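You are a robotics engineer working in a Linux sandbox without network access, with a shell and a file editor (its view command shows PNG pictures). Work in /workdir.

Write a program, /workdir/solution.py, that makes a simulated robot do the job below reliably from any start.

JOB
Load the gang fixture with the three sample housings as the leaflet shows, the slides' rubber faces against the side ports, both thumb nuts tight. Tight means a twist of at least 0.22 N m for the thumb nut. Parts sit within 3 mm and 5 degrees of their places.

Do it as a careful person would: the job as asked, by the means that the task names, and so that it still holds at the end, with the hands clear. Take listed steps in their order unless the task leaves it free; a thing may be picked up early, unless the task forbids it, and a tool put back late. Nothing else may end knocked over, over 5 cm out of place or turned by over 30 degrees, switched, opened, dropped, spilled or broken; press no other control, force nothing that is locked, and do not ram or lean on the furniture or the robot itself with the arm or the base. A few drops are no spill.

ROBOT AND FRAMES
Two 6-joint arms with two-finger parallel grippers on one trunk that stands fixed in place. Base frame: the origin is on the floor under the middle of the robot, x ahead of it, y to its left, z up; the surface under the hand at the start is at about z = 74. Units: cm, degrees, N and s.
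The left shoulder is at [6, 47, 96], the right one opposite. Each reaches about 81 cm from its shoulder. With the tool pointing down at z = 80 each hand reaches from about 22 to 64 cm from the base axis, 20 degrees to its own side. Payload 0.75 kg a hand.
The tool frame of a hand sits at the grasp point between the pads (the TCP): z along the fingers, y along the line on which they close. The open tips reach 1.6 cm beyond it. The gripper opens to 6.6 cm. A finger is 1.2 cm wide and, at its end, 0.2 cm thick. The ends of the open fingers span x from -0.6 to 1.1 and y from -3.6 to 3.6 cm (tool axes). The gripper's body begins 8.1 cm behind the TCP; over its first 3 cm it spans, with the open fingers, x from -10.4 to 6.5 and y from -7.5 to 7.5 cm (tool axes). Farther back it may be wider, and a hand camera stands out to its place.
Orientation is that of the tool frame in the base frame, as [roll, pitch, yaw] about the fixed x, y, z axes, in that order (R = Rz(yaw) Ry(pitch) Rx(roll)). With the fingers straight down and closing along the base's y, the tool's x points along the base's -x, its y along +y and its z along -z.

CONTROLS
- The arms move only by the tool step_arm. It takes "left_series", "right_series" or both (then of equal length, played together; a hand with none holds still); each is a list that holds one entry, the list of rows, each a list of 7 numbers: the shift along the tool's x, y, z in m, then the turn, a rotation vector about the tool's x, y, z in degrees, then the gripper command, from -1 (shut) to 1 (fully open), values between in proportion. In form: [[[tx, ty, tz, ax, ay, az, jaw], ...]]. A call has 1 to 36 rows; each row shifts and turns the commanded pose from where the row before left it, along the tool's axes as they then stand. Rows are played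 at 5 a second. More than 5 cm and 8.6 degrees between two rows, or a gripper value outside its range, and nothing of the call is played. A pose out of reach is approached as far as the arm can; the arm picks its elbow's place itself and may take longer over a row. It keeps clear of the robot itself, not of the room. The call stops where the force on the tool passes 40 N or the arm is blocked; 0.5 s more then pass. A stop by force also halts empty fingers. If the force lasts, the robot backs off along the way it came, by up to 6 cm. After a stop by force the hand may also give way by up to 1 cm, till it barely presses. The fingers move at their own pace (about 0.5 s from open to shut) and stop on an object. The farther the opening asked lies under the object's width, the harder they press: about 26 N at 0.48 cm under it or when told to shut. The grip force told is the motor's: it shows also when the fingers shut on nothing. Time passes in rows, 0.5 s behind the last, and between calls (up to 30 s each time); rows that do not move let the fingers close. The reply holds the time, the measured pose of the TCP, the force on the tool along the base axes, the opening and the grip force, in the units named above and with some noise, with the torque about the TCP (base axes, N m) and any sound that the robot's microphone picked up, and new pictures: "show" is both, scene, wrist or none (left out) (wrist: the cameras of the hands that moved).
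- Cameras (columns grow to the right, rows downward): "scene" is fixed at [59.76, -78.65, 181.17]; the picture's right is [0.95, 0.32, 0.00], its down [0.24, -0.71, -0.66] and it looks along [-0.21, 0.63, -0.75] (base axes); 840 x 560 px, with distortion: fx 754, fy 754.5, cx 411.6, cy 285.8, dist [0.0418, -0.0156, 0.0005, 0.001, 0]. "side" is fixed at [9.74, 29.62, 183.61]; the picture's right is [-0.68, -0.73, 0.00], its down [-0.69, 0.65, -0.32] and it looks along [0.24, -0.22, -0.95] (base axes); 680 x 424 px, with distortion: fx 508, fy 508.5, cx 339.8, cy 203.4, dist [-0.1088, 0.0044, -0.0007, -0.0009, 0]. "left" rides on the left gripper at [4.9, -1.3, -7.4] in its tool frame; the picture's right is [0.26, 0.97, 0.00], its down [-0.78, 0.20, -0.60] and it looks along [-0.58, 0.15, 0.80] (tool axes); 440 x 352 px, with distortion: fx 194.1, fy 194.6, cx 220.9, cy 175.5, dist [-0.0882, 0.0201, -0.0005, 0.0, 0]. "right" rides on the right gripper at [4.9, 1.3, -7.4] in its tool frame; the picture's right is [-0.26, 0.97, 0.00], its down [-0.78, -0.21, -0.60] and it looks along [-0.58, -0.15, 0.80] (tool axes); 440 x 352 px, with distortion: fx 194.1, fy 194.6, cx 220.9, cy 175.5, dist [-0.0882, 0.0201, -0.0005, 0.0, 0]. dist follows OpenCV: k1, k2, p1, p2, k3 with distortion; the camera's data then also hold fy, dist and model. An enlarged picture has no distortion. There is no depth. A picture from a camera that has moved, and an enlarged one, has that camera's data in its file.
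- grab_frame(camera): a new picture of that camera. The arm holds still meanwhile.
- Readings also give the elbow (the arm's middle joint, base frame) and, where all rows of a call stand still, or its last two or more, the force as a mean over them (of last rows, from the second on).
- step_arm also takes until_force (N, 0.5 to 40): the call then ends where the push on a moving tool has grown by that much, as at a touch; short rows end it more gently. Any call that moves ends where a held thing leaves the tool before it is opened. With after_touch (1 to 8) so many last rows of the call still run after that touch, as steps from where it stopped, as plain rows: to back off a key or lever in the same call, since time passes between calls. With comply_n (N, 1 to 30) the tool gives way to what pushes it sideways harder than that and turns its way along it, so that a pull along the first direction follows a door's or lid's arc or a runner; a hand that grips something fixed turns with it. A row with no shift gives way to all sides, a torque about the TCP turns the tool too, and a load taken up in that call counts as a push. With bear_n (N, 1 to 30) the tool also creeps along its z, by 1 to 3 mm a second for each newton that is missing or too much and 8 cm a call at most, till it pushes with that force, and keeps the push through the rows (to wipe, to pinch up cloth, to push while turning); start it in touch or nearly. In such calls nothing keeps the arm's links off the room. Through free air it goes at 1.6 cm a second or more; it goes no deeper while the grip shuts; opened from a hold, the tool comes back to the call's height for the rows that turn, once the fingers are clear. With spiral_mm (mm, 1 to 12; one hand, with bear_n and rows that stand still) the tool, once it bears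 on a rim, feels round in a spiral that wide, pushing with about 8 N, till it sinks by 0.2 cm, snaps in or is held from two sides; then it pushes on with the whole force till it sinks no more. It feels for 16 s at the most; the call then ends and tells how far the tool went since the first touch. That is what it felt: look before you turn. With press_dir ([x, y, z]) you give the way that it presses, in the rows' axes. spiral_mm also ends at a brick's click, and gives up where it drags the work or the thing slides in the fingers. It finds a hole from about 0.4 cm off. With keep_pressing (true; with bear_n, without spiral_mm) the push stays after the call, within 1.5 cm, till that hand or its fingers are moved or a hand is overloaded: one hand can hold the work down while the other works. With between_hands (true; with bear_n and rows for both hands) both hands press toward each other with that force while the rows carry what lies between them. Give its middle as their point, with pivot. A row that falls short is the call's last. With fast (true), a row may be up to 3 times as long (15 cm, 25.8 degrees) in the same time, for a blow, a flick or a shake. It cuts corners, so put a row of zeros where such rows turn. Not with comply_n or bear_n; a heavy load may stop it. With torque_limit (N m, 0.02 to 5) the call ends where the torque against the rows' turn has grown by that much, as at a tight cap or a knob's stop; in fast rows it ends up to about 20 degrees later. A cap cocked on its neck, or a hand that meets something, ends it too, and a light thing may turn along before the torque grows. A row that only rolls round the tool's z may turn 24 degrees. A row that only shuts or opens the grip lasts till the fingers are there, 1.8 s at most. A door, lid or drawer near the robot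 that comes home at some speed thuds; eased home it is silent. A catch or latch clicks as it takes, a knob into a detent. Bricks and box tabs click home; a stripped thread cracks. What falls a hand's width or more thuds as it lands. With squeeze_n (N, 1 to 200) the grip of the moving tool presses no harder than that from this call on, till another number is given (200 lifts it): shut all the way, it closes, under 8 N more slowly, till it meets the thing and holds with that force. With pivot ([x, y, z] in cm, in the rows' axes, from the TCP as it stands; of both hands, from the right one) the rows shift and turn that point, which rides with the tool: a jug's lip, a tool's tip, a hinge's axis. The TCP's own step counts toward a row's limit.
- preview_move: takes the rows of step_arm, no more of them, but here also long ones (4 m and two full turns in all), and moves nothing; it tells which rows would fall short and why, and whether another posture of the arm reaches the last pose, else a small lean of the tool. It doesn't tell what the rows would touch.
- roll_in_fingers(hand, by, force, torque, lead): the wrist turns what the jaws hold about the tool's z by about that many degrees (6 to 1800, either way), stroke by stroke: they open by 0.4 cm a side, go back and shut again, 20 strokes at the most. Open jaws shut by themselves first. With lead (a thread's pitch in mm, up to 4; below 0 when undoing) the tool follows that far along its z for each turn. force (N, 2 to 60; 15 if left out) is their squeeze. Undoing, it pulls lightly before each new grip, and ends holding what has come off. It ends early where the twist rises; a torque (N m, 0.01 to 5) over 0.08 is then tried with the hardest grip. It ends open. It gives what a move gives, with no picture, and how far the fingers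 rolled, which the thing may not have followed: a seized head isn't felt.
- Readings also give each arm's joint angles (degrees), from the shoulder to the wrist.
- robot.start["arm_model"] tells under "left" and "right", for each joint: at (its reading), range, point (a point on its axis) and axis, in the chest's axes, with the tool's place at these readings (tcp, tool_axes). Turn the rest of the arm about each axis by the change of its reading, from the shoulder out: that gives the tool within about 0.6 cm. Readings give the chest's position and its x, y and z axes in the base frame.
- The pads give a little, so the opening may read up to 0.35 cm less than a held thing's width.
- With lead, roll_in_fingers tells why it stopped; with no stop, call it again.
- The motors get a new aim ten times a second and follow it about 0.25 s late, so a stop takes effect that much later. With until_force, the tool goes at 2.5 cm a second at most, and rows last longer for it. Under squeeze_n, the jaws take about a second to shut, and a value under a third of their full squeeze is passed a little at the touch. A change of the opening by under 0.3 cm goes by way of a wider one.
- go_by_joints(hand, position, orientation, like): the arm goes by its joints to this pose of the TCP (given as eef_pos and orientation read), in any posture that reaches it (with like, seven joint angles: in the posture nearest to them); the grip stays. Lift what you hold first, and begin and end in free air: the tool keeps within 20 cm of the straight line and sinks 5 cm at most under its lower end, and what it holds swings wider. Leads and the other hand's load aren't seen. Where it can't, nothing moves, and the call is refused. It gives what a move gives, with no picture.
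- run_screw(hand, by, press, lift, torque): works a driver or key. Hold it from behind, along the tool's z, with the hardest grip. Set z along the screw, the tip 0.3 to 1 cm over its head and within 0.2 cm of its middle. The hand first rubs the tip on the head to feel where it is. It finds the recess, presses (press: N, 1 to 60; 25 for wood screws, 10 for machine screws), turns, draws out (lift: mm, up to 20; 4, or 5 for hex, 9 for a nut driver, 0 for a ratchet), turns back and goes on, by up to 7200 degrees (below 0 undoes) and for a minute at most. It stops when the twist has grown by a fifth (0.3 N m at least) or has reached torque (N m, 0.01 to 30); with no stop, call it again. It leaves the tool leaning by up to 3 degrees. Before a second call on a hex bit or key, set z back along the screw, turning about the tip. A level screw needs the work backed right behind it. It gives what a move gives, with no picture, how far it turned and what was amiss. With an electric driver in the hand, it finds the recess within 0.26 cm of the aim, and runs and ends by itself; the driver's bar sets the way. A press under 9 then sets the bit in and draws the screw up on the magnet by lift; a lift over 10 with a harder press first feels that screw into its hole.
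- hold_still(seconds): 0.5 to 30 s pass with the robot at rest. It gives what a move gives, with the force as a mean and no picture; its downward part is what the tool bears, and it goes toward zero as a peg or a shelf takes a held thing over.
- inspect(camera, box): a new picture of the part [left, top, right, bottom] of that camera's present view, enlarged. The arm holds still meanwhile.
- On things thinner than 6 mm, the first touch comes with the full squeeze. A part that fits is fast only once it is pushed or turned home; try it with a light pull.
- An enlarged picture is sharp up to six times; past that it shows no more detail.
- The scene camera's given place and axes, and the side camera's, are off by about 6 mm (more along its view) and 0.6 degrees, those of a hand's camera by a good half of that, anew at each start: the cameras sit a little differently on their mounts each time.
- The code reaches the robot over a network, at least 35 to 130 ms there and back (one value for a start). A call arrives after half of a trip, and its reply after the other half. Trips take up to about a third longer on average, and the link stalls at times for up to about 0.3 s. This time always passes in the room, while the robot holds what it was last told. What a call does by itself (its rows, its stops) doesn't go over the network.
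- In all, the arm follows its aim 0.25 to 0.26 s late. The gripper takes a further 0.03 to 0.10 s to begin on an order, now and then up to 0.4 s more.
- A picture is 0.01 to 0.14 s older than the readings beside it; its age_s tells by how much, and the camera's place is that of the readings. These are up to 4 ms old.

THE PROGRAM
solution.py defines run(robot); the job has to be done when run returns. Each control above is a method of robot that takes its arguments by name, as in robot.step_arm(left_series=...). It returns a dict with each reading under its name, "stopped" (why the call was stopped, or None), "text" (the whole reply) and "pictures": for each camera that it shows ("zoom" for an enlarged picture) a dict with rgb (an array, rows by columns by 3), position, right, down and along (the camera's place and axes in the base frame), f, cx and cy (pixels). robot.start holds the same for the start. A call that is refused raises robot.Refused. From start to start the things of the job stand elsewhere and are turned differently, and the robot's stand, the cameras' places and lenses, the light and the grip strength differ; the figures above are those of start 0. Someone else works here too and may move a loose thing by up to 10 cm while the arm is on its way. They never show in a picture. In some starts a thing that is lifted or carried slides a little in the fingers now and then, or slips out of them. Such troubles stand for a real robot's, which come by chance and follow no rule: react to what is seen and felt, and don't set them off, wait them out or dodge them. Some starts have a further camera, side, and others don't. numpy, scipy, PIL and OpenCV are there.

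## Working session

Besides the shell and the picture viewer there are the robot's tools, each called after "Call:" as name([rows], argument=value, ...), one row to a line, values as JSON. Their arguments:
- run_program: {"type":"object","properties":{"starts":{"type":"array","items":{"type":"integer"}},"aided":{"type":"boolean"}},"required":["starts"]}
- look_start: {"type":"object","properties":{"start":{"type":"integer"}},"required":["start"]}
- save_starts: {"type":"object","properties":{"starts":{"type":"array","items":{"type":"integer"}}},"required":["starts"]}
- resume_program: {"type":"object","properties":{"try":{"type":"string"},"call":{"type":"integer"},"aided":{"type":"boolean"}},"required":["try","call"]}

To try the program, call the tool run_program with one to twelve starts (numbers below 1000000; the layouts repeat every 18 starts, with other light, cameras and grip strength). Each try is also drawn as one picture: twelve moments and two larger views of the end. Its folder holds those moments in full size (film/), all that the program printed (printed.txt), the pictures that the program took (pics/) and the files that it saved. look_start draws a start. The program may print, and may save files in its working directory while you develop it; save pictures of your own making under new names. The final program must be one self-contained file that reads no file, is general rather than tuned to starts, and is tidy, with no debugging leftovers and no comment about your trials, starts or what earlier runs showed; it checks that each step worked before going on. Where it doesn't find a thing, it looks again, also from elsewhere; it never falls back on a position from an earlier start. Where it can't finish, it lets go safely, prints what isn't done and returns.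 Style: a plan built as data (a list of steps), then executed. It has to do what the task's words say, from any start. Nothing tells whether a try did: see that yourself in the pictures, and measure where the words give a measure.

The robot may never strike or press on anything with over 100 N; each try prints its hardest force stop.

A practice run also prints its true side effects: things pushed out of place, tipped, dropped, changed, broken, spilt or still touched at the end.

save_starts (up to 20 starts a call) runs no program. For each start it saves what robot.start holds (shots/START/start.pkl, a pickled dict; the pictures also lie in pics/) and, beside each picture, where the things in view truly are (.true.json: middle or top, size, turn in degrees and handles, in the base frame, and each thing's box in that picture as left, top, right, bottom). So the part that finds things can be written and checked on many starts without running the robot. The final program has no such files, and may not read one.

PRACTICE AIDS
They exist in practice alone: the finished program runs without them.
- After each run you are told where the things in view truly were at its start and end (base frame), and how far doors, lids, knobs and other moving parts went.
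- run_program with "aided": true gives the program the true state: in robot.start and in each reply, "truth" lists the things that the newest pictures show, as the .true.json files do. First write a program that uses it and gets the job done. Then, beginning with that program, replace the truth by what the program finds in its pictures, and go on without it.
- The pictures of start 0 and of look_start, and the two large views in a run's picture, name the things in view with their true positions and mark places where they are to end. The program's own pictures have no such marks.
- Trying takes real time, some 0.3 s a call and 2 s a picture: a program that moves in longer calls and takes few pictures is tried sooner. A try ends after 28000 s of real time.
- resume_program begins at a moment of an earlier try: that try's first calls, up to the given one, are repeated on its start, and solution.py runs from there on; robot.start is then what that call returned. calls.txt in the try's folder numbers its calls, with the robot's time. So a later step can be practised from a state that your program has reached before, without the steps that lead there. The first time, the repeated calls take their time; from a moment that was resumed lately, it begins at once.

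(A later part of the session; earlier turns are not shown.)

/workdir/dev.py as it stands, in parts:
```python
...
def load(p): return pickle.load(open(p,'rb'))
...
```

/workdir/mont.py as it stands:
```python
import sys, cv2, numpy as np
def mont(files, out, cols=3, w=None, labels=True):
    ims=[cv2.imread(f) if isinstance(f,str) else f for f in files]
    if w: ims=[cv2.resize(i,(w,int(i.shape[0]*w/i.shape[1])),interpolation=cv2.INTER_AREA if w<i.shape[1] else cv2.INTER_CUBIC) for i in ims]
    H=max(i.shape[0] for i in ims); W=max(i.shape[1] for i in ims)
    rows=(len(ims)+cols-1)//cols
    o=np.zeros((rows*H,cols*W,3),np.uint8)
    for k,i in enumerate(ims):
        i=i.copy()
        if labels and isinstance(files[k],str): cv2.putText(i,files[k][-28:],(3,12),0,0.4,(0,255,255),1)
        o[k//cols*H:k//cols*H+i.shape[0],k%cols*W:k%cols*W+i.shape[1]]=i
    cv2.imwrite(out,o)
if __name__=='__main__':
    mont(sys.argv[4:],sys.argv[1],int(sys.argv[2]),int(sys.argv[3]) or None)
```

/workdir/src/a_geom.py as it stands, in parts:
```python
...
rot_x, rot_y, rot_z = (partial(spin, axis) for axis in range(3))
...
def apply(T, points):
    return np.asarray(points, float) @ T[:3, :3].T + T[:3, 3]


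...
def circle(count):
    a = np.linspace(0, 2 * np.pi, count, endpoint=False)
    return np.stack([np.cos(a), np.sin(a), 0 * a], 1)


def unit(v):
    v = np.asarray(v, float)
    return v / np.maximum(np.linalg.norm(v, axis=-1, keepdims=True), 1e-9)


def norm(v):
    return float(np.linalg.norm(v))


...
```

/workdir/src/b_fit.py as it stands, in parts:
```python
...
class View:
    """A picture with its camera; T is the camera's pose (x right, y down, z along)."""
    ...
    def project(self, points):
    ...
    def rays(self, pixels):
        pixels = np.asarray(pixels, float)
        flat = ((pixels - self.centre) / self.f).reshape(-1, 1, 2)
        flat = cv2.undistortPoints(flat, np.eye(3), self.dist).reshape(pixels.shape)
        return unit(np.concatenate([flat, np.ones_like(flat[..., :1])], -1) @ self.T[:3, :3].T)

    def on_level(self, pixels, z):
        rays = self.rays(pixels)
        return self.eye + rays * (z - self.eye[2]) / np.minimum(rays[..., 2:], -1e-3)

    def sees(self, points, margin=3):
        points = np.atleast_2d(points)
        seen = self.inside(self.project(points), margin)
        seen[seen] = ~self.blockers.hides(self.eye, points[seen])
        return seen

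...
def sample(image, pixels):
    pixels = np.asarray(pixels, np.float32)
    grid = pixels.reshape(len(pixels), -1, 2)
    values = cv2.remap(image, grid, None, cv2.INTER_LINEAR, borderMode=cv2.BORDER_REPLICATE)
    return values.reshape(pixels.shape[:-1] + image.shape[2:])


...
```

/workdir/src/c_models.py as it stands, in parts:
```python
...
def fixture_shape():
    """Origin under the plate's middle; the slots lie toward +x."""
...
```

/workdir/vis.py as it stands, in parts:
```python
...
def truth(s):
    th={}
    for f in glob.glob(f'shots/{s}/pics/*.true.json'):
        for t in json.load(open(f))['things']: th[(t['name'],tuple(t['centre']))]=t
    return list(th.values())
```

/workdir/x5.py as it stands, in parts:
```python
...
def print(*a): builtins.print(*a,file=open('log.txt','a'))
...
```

```bash
cd /workdir
cat > t16.py <<'E'
from dev import *
from vis import truth
lay=load('tmp/lay.pkl'); D={}
def feat(rgb):
    L=np.log(rgb.astype(np.float32)+8); return np.stack([L[...,0]-L[...,1],L[...,2]-L[...,1],L.mean(-1)],-1)
rng=np.random.default_rng(0)
SX=fixture_shape()
for s in range(18):
    st=load(f'shots/{s}/start.pkl'); v=View(st['pictures']['scene']); v.T=lay[s][0]; F=lay[s][1]; f=feat(v.rgb)
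    P=apply(F,np.c_[rng.uniform(-22,25,2000),rng.uniform(-55,45,2000),np.zeros(2000)]); P=P[v.sees(P)]
    t0=np.median(sample(f,v.project(P)),0); f=f-t0
    if s<18: print(s,t0,np.exp(t0[2]).round(),end=' | ')
    D.setdefault('table',[]).append(np.percentile(sample(f,v.project(P)),[30,70],axis=0))
    if s in(7,8,9,10,12,13,17): continue
    for t in truth(s):
        c=np.array(t['centre']); n=t['name']; R=rot_z(t.get('yaw',0))
        if n in('sealing sleeve','test nipple','thumb nut'): P=c+rng.uniform(-.6,.6,(20,3))
        elif n=='blanking slide': P=c+rng.uniform(-1,1,(20,3))*[1.8,.5,.4]@R.T+[0,0,4.5]
        elif n=='sample housing': P=c+rng.uniform(-1,1,(40,3))*[6,1.5,3]@R.T
        elif n=='clamp bar': P=c+rng.uniform(-1,1,(40,3))*[15,1,.3]@R.T
        elif n=='slide holder': P=c+rng.uniform(-1,1,(40,3))*[6,2.5,1]@R.T
        else: continue
        D.setdefault(n,[]).append(sample(f,v.project(P)))
    D.setdefault('fixture',[]).append(sample(f,v.project(apply(F,rng.uniform(-1,1,(40,3))*[6,12,1]+[0,0,2.5]))))
    D.setdefault('nipholder',[]).append(sample(f,v.project(apply(F,rng.uniform(-1,1,(40,3))*[6,1.5,0]+[2,-33,2]))))
print()
for n,d in D.items(): print(n.ljust(16),*np.percentile(np.vstack(d),[10,30,50,70,90],axis=0).T)
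mont([f'shots/{s}/pics/000_{c}.png' for s in (0,2,3,7,12,16) for c in('left','right')],'tmp/a.png',4)
E
python t16.py
```

```text
0 [-0.04  0.06  5.01] 150.0 | 1 [-0.06  0.02  5.07] 159.0 | 2 [ 0.07 -0.    4.99] 146.0 | 3 [-0.08  0.08  4.85] 128.0 | 4 [-0.02  0.03  4.99] 147.0 | 5 [-0.08  0.08  5.13] 168.0 | 6 [-0.07  0.09  4.83] 125.0 | 7 [-0.01  0.05  4.84] 126.0 | 8 [ 0.04 -0.01  4.73] 114.0 | 9 [0.06 0.02 5.07] 159.0 | 10 [0.   0.02 4.91] 135.0 | 11 [-0.01  0.02  5.13] 168.0 | 12 [-0.01  0.04  4.76] 117.0 | 13 [-0.01  0.05  4.93] 139.0 | 14 [-0.01  0.    4.85] 128.0 | 15 [0.   0.04 4.98] 146.0 | 16 [ 0.01 -0.    4.87] 131.0 | 17 [ 0.04 -0.04  4.9 ] 134.0 | 
table            [-0.01 -0.01  0.01  0.02  0.03] [-0.03 -0.02 -0.    0.01  0.01] [-0.31 -0.19 -0.01  0.15  0.19]
sample housing   [0.05 0.07 0.08 0.08 0.09] [-0.32 -0.28 -0.26 -0.24 -0.17] [-0.29  0.01  0.16  0.27  0.38]
blanking slide   [0.85 0.97 1.01 1.04 1.07] [-0.18 -0.17 -0.15 -0.14 -0.11] [-0.68 -0.56 -0.53 -0.5  -0.46]
sealing sleeve   [0.5  0.58 0.64 0.79 1.02] [-1.43 -1.05 -0.88 -0.76 -0.67] [-1.42 -0.93 -0.4  -0.15 -0.04]
test nipple      [0.21 0.26 0.29 0.32 0.35] [-1.06 -0.91 -0.8  -0.73 -0.57] [-0.9  -0.7  -0.56 -0.43 -0.19]
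clamp bar        [-0.6  -0.53 -0.5  -0.45 -0.4 ] [0.43 0.46 0.47 0.49 0.51] [-0.61 -0.49 -0.45 -0.42 -0.37]
thumb nut        [0.01 0.03 0.03 0.04 0.05] [-0.05 -0.02 -0.02 -0.01  0.  ] [-1.31 -1.12 -1.02 -0.96 -0.88]
slide holder     [-0.    0.03  0.05  0.21  0.8 ] [-0.12 -0.06 -0.05 -0.04  0.01] [-0.64 -0.36 -0.17  0.11  0.3 ]
fixture          [0.02 0.02 0.03 0.04 0.05] [-0.04 -0.02 -0.02 -0.01  0.  ] [-1.32 -1.13 -1.   -0.88 -0.68]
nipholder        [0.01 0.03 0.03 0.04 0.05] [-0.07 -0.06 -0.05 -0.05 -0.02] [0.01 0.43 0.45 0.47 0.52]
```

View /workdir/tmp/a.png

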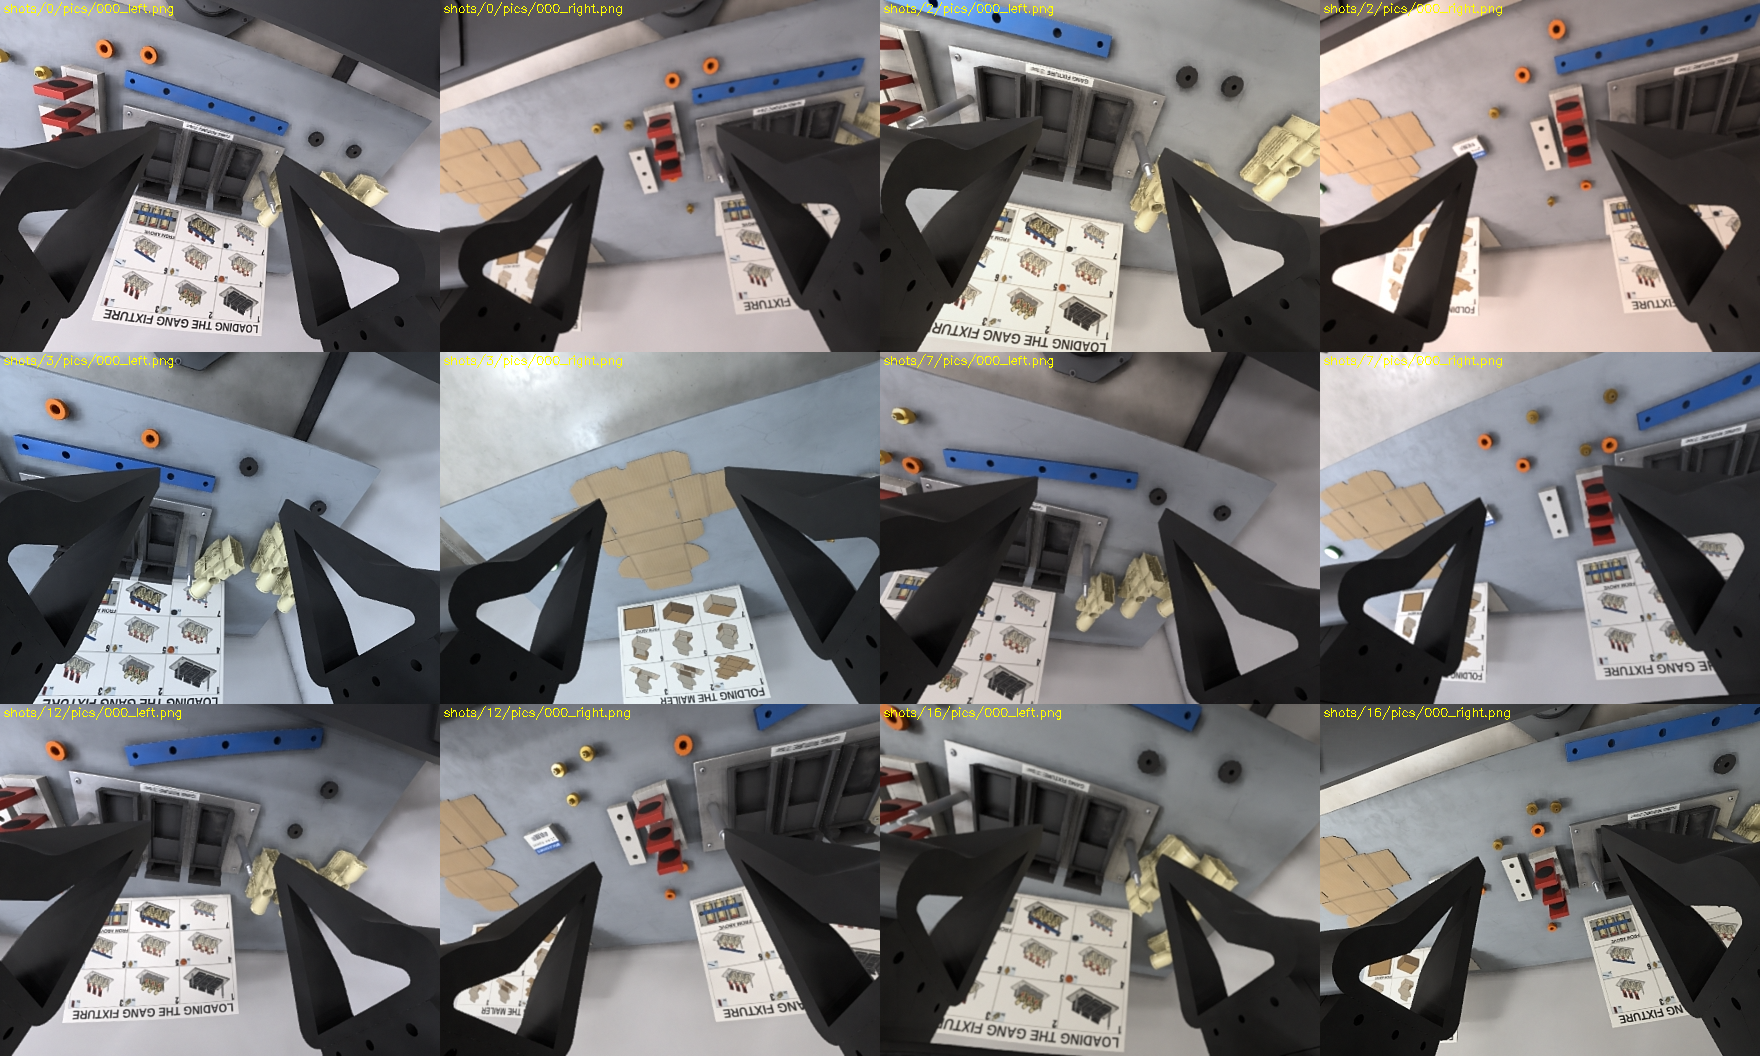

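```bash
cd /workdir && python - <<'E'
from dev import *
for s in range(18):
    st=load(f'shots/{s}/start.pkl'); print(s,st['left_eef_pos'],st['left_orientation'],st['right_eef_pos'],st['right_orientation'])
lay=load('tmp/lay.pkl'); ims=[]
for s in (4,6,11,14):
    st=load(f'shots/{s}/start.pkl'); v=View(st['pictures']['scene']); v.T=lay[s][0]
    u=v.project(apply(lay[s][1],[28,3,10])).astype(int); im=np.pad(v.rgb,((200,200),(200,200),(0,0)))[u[1]+50:u[1]+350,u[0]+40:u[0]+360,::-1]; ims.append(cv2.resize(im,None,fx=2,fy=2)); print(s,u-[160,150])
mont(ims,'tmp/a.png',2)
E
```

```text
0 [27.32, 9.58, 106.77] [178.9, -0.6, 179.8] [26.52, -11.6, 109.13] [-179.0, -0.5, -179.8]
1 [28.25, 6.16, 104.68] [178.9, -0.6, 179.7] [30.88, -17.18, 105.06] [-179.1, -0.8, -179.7]
2 [37.46, 18.43, 101.56] [179.1, -0.9, 179.8] [30.94, -17.09, 108.82] [-179.1, -0.8, -179.8]
3 [32.31, 14.35, 101.65] [179.1, -0.7, 179.9] [31.43, -72.92, 106.21] [178.9, -1.2, 179.9]
4 [33.54, 11.3, 101.51] [178.9, -0.8, 179.8] [32.71, -13.23, 101.59] [-179.1, -0.8, -179.7]
5 [32.38, 14.32, 105.63] [179.0, -0.8, 179.9] [36.56, -20.08, 101.66] [-179.4, -1.0, -179.7]
6 [34.69, 23.39, 105.66] [179.3, -0.9, 179.9] [28.49, -4.19, 108.47] [-179.0, -0.8, -179.5]
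7 [33.28, 11.82, 101.54] [179.0, -0.9, 179.9] [38.5, -26.02, 107.06] [-179.4, -1.1, -179.8]
8 [33.59, 10.88, 101.56] [179.0, -0.8, 179.8] [31.78, -15.44, 103.71] [-179.1, -0.7, -179.8]
9 [32.1, 14.88, 105.59] [179.0, -0.8, 179.9] [31.24, -16.52, 106.21] [-179.1, -0.8, -179.8]
10 [36.07, 21.18, 104.53] [179.3, -0.9, 180.0] [31.96, -15.02, 101.62] [-179.0, -0.7, -179.7]
11 [27.85, 7.68, 106.65] [179.0, -0.7, 179.7] [29.65, -19.34, 112.31] [-179.1, -0.7, -179.8]
12 [26.69, 11.27, 107.13] [179.0, -0.6, 179.8] [31.31, -16.34, 105.0] [-179.1, -0.9, -179.7]
13 [33.04, 12.58, 101.57] [179.0, -0.8, 179.9] [33.15, -12.17, 104.08] [-179.0, -0.8, -179.8]
14 [28.01, 7.23, 107.46] [178.9, -0.6, 179.9] [36.66, -19.95, 101.64] [-179.3, -0.9, -179.7]
15 [31.47, 16.1, 106.69] [179.1, -0.7, 179.8] [27.04, -10.22, 107.39] [-179.0, -0.6, -179.7]
16 [36.97, 19.38, 101.57] [179.1, -1.0, 179.7] [26.57, -11.55, 107.6] [-179.0, -0.5, -179.9]
17 [32.63, 13.72, 101.58] [178.9, -0.8, 179.8] [32.28, -14.33, 104.58] [-179.1, -0.8, -179.7]
4 [436 185]
6 [479  93]
11 [327  60]
14 [473 178]
```

View /workdir/tmp/a.png

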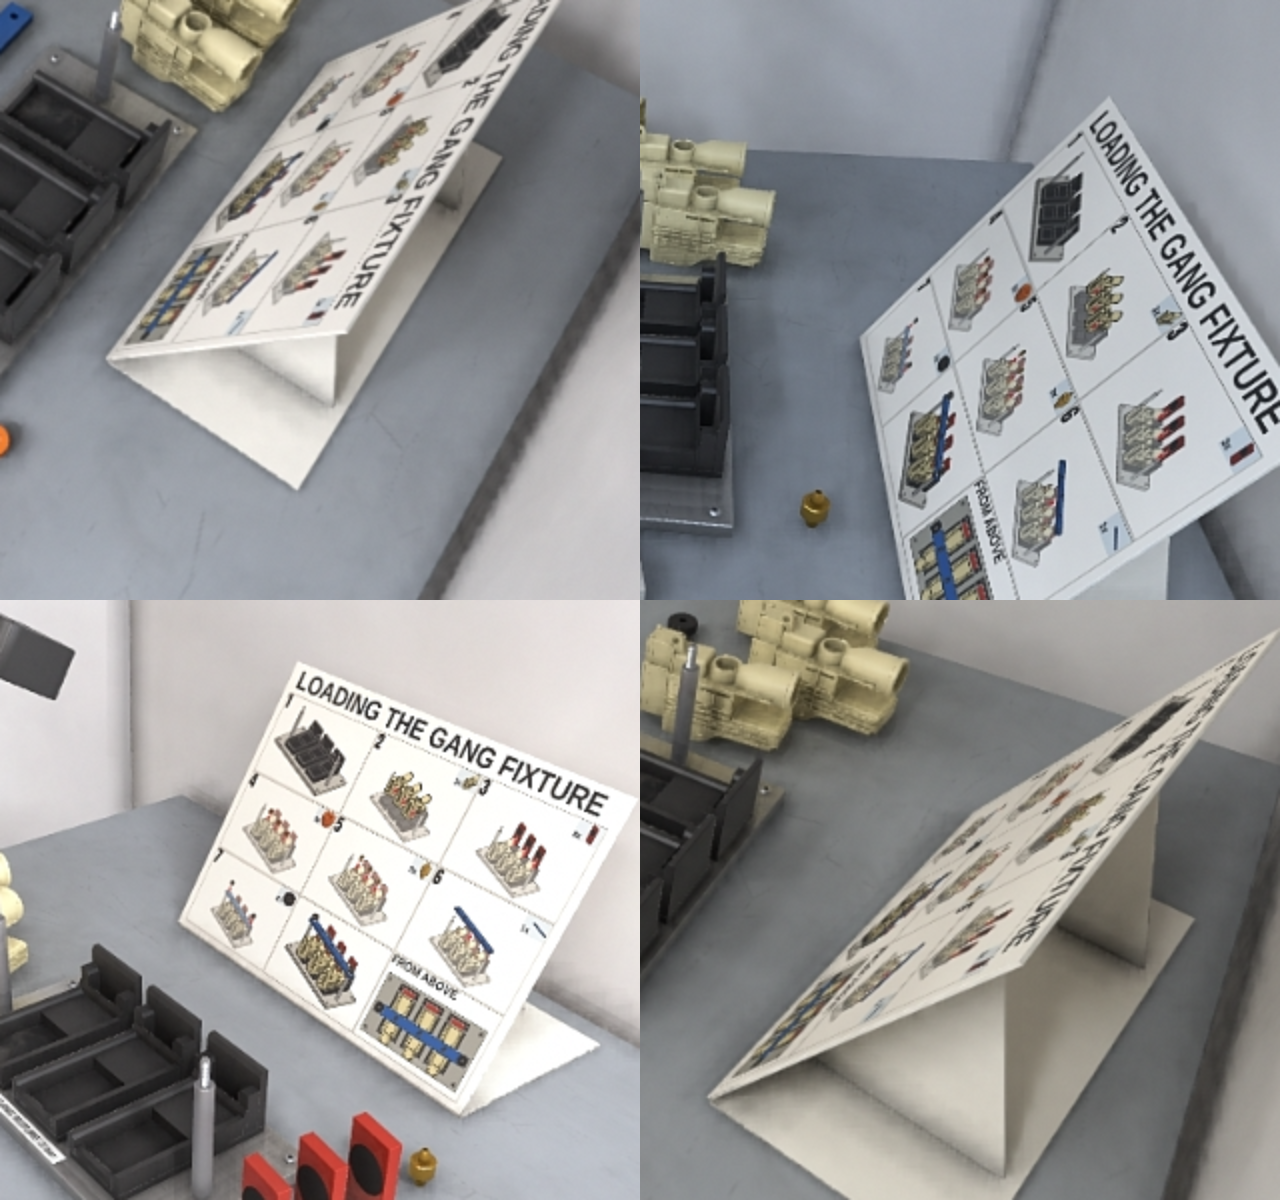

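```bash
cd /workdir && python - <<'E'
from dev import *
lay=load('tmp/lay.pkl')
def V(s):
    v=View(load(f'shots/{s}/start.pkl')['pictures']['scene']); v.T=lay[s][0]; return v
# s11: corners BL, BR, TL, TR, base back right
for s,o,off,pts in((11,(327,60),(0,600),dict(BL=(180,922),BR=(460,1115),TL=(297,662),TR=(639,797),BB=(599,1046))),(6,(479,93),(640,0),dict(BL=(860,338),TL=(1109,97))),(4,(436,185),(0,0),dict(BL=(325,63),BR=(107,357),TR=(347,334),BB=(298,489))),(14,(473,178),(640,600),dict(BR=(708,1100),TR=(1025,966)))):
    v=V(s); P={k:(np.array(p)-off)/2+o for k,p in pts.items()}
    G={k:v.on_level(p,74) for k,p in P.items() if k[0]=='B'}; print(s,G)
    if 'BL' in G and 'BR' in G:
        a=unit(G['BL']-G['BR']); print(' width',norm(G['BL']-G['BR']),'depth',norm(G['BB']-G['BR']))
        for t,b in(('TL','BL'),('TR','BR')):
            if t in P:
                r=v.rays(P[t]); X=v.eye+r*((G[b]-v.eye)@a)/(r@a); d=X-G[b]; print('  ',t,norm(d[:2]),d[2],norm(d))
E
```

```text
11 {'BL': array([82.29, 23.27, 74.  ]), 'BR': array([ 81.81, -18.75,  74.  ]), 'BB': array([100.45, -19.25,  74.  ])}
 width 42.01908795101371 depth 18.64706518303029
   TL 14.729021798719149 26.172285767486642 30.032193150719575
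   TR 15.290381055978159 26.20327229689815 30.33821405261697
6 {'BL': array([69.15, 31.76, 74.  ])}
4 {'BL': array([61.86, 40.28, 74.  ]), 'BR': array([62.33, -1.6 , 74.  ]), 'BB': array([81.56, -1.75, 74.  ])}
 width 41.88511321234998 depth 19.233829310472302
   TR 15.304646313279946 25.300261556649417 29.569163559516962
14 {'BR': array([ 75.41, -14.76,  74.  ])}
```

```bash
cd /workdir && python - <<'E'
from dev import *
lay=load('tmp/lay.pkl'); ims=[]
for s in (0,5,6,11,14,16,3,1):
    v=View(load(f'shots/{s}/start.pkl')['pictures']['scene']); v.T=lay[s][0]; F=lay[s][1]
    g=cv2.createCLAHE(4,(6,6)).apply(cv2.cvtColor(v.rgb,cv2.COLOR_RGB2GRAY)); im=cv2.cvtColor(g,cv2.COLOR_GRAY2BGR)
    for y,c in((54.5,(0,0,255)),(58.5,(0,255,0))):
      for x in (55,):
        for z in range(-74,40,6): cv2.circle(im,tuple(v.project(apply(F,[x,y,z])).astype(int).clip(-999,9999).tolist()),1,c,-1)
      for x in range(-80,56,5): cv2.circle(im,tuple(v.project(apply(F,[x,y,-74])).astype(int).clip(-999,9999).tolist()),1,c,-1)
    for x in range(-25,50,5): cv2.circle(im,tuple(v.project(apply(F,[x,48.5,0])).astype(int).clip(-999,9999).tolist()),1,(255,0,0),-1)
    ims.append(im[:300])
mont(ims,'tmp/a.png',2)
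E
```

```text
(no output)
```

View /workdir/tmp/a.png

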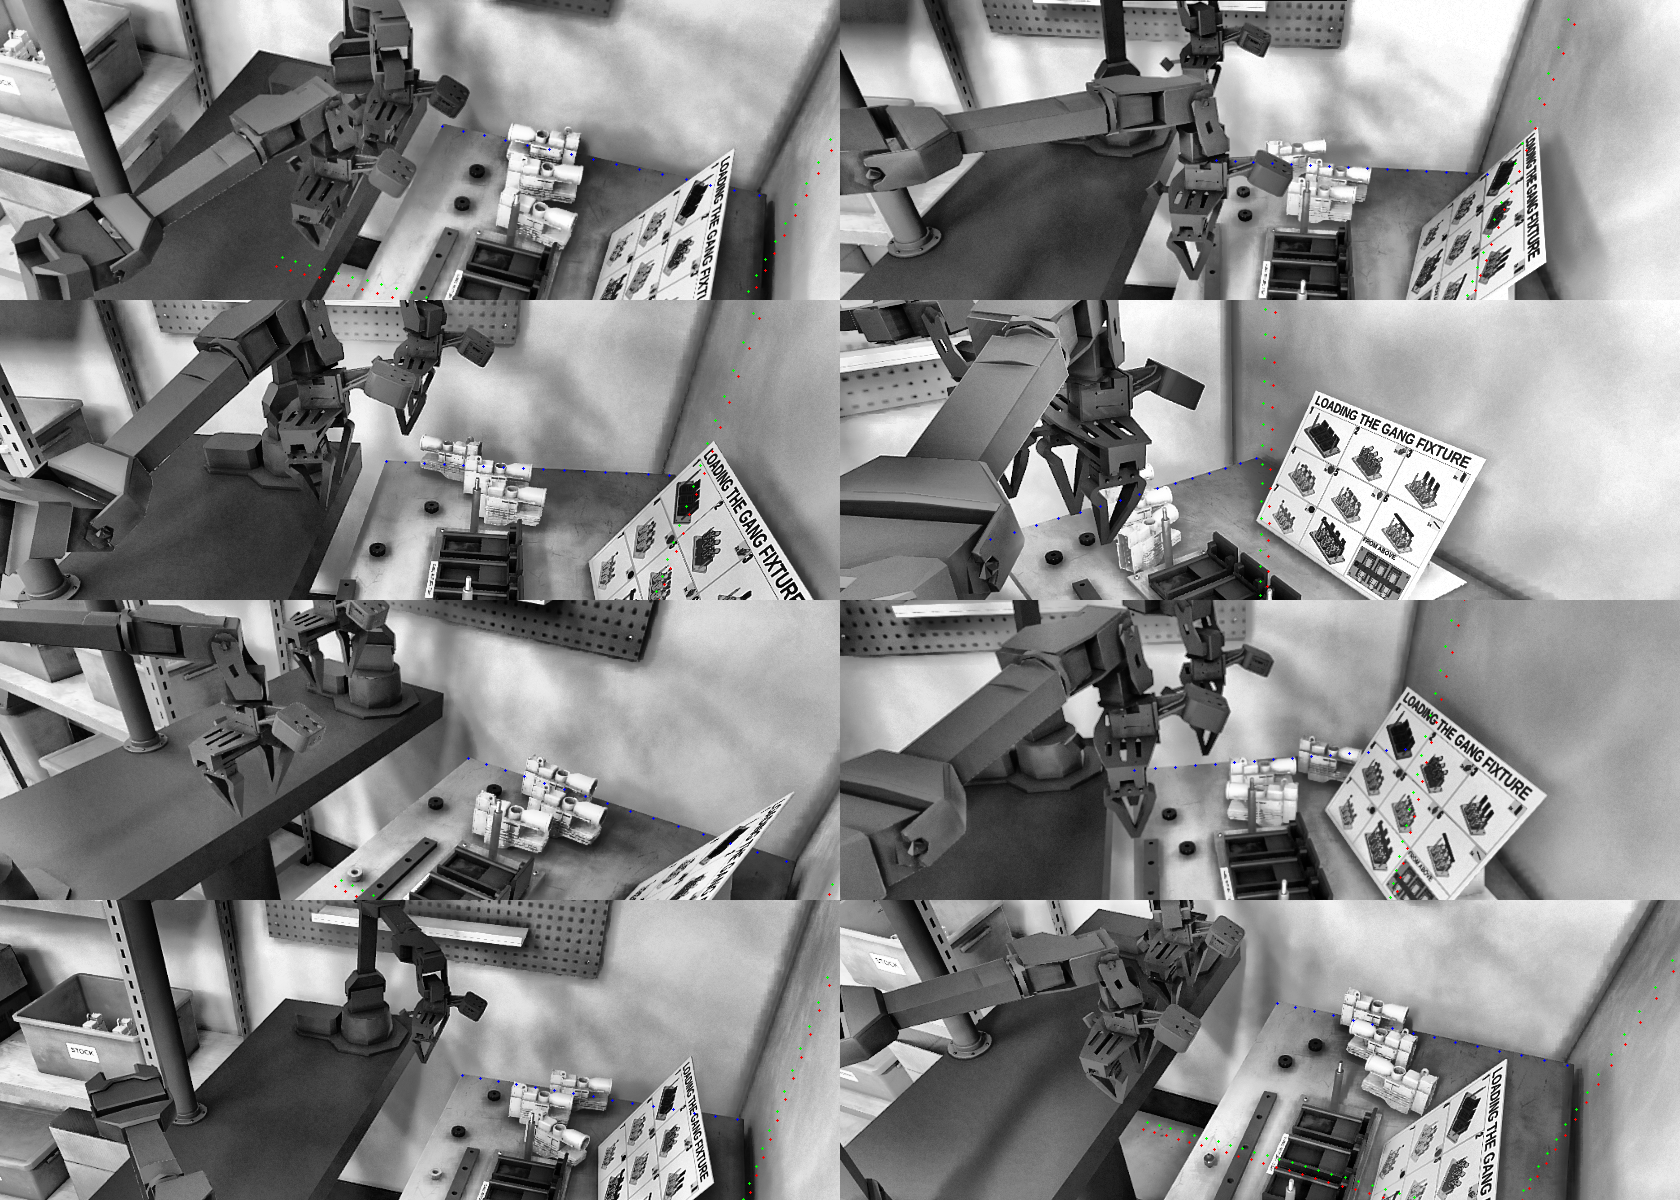

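```bash
cd /workdir && ls && cat build.sh && cat src/a_geom.py
```

```text
build.sh
dev.py
finger.py
fixmodel.py
housing.py
housing2.py
mont.py
parts.py
pics
runs
shots
solution.py
src
start0
t1.py
t10.py
t11.py
t12.py
t13.py
t14.py
t15.py
t16.py
t2.py
t3.py
t4.py
t5.py
t6.py
t7.py
t8.py
t9.py
tab.py
tmp
vis.py
x1.py
x2.py
x3.py
x4.py
x5.py
x6.py
x7.py
xlib.py
#!/bin/sh
# build.sh [extra files] : concatenates src into solution.py
cd /workdir; cat src/*.py "$@" > solution.py
from functools import cached_property, partial

import cv2
import numpy as np
from scipy.spatial import ConvexHull
from scipy.spatial.transform import Rotation

# ---------------------------------------------------------------- geometry

PIXEL_ORIGIN = 0.5
TABLE_Z = 74.0
UP = np.array([0.0, 0.0, 1.0])


def turn(vector):
    """Rotation matrix of a rotation vector in degrees."""
    return cv2.Rodrigues(np.radians(np.asarray(vector, float)))[0]


def turn_of(R):
    """Rotation vector, in degrees, of a rotation matrix."""
    return np.degrees(cv2.Rodrigues(np.ascontiguousarray(R, float))[0].ravel())


def spin(axis, angle):
    """Rotation matrices about a coordinate axis."""
    i, j, angle = (axis + 1) % 3, (axis + 2) % 3, np.radians(angle)
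    R = np.zeros(np.shape(angle) + (3, 3))
    R[..., axis, axis] = 1
    R[..., i, i] = R[..., j, j] = np.cos(angle)
    R[..., j, i], R[..., i, j] = np.sin(angle), -np.sin(angle)
    return R


rot_x, rot_y, rot_z = (partial(spin, axis) for axis in range(3))


def pose(position=(0, 0, 0), R=np.eye(3)):
    T = np.zeros(np.broadcast_shapes(np.shape(position)[:-1], np.shape(R)[:-2]) + (4, 4))
    T[..., :3, :3], T[..., :3, 3], T[..., 3, 3] = R, position, 1
    return T


def inverse(T):
    return np.linalg.inv(T)


def apply(T, points):
    return np.asarray(points, float) @ T[:3, :3].T + T[:3, 3]


def shifted(T, shift):
    return pose(T[:3, 3] + shift, T[:3, :3])


def twisted(T, twist, centre):
    """T turned about centre by twist[3:] (degrees), then shifted by twist[:3]."""
    R = turn(twist[3:])
    return pose(R @ (T[:3, 3] - centre) + centre + twist[:3], R @ T[:3, :3])


def twist_between(A, B, centre):
    """The twist about centre that takes pose A to pose B."""
    D = B @ inverse(A)
    return np.r_[apply(D, centre) - centre, turn_of(D[:3, :3])]


def circle(count):
    a = np.linspace(0, 2 * np.pi, count, endpoint=False)
    return np.stack([np.cos(a), np.sin(a), 0 * a], 1)


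def unit(v):
    v = np.asarray(v, float)
    return v / np.maximum(np.linalg.norm(v, axis=-1, keepdims=True), 1e-9)


def norm(v):
    return float(np.linalg.norm(v))


def heading(v):
    return float(np.degrees(np.arctan2(v[1], v[0])))


def wrap(angle):
    return (angle + 180.0) % 360.0 - 180.0


def angle_between(a, b):
    return float(np.degrees(np.arccos(np.clip(unit(a) @ unit(b), -1, 1))))


def align(a, b):
    """The smallest rotation that takes direction a to direction b."""
    return turn(unit(np.cross(a, b)) * angle_between(a, b))
```

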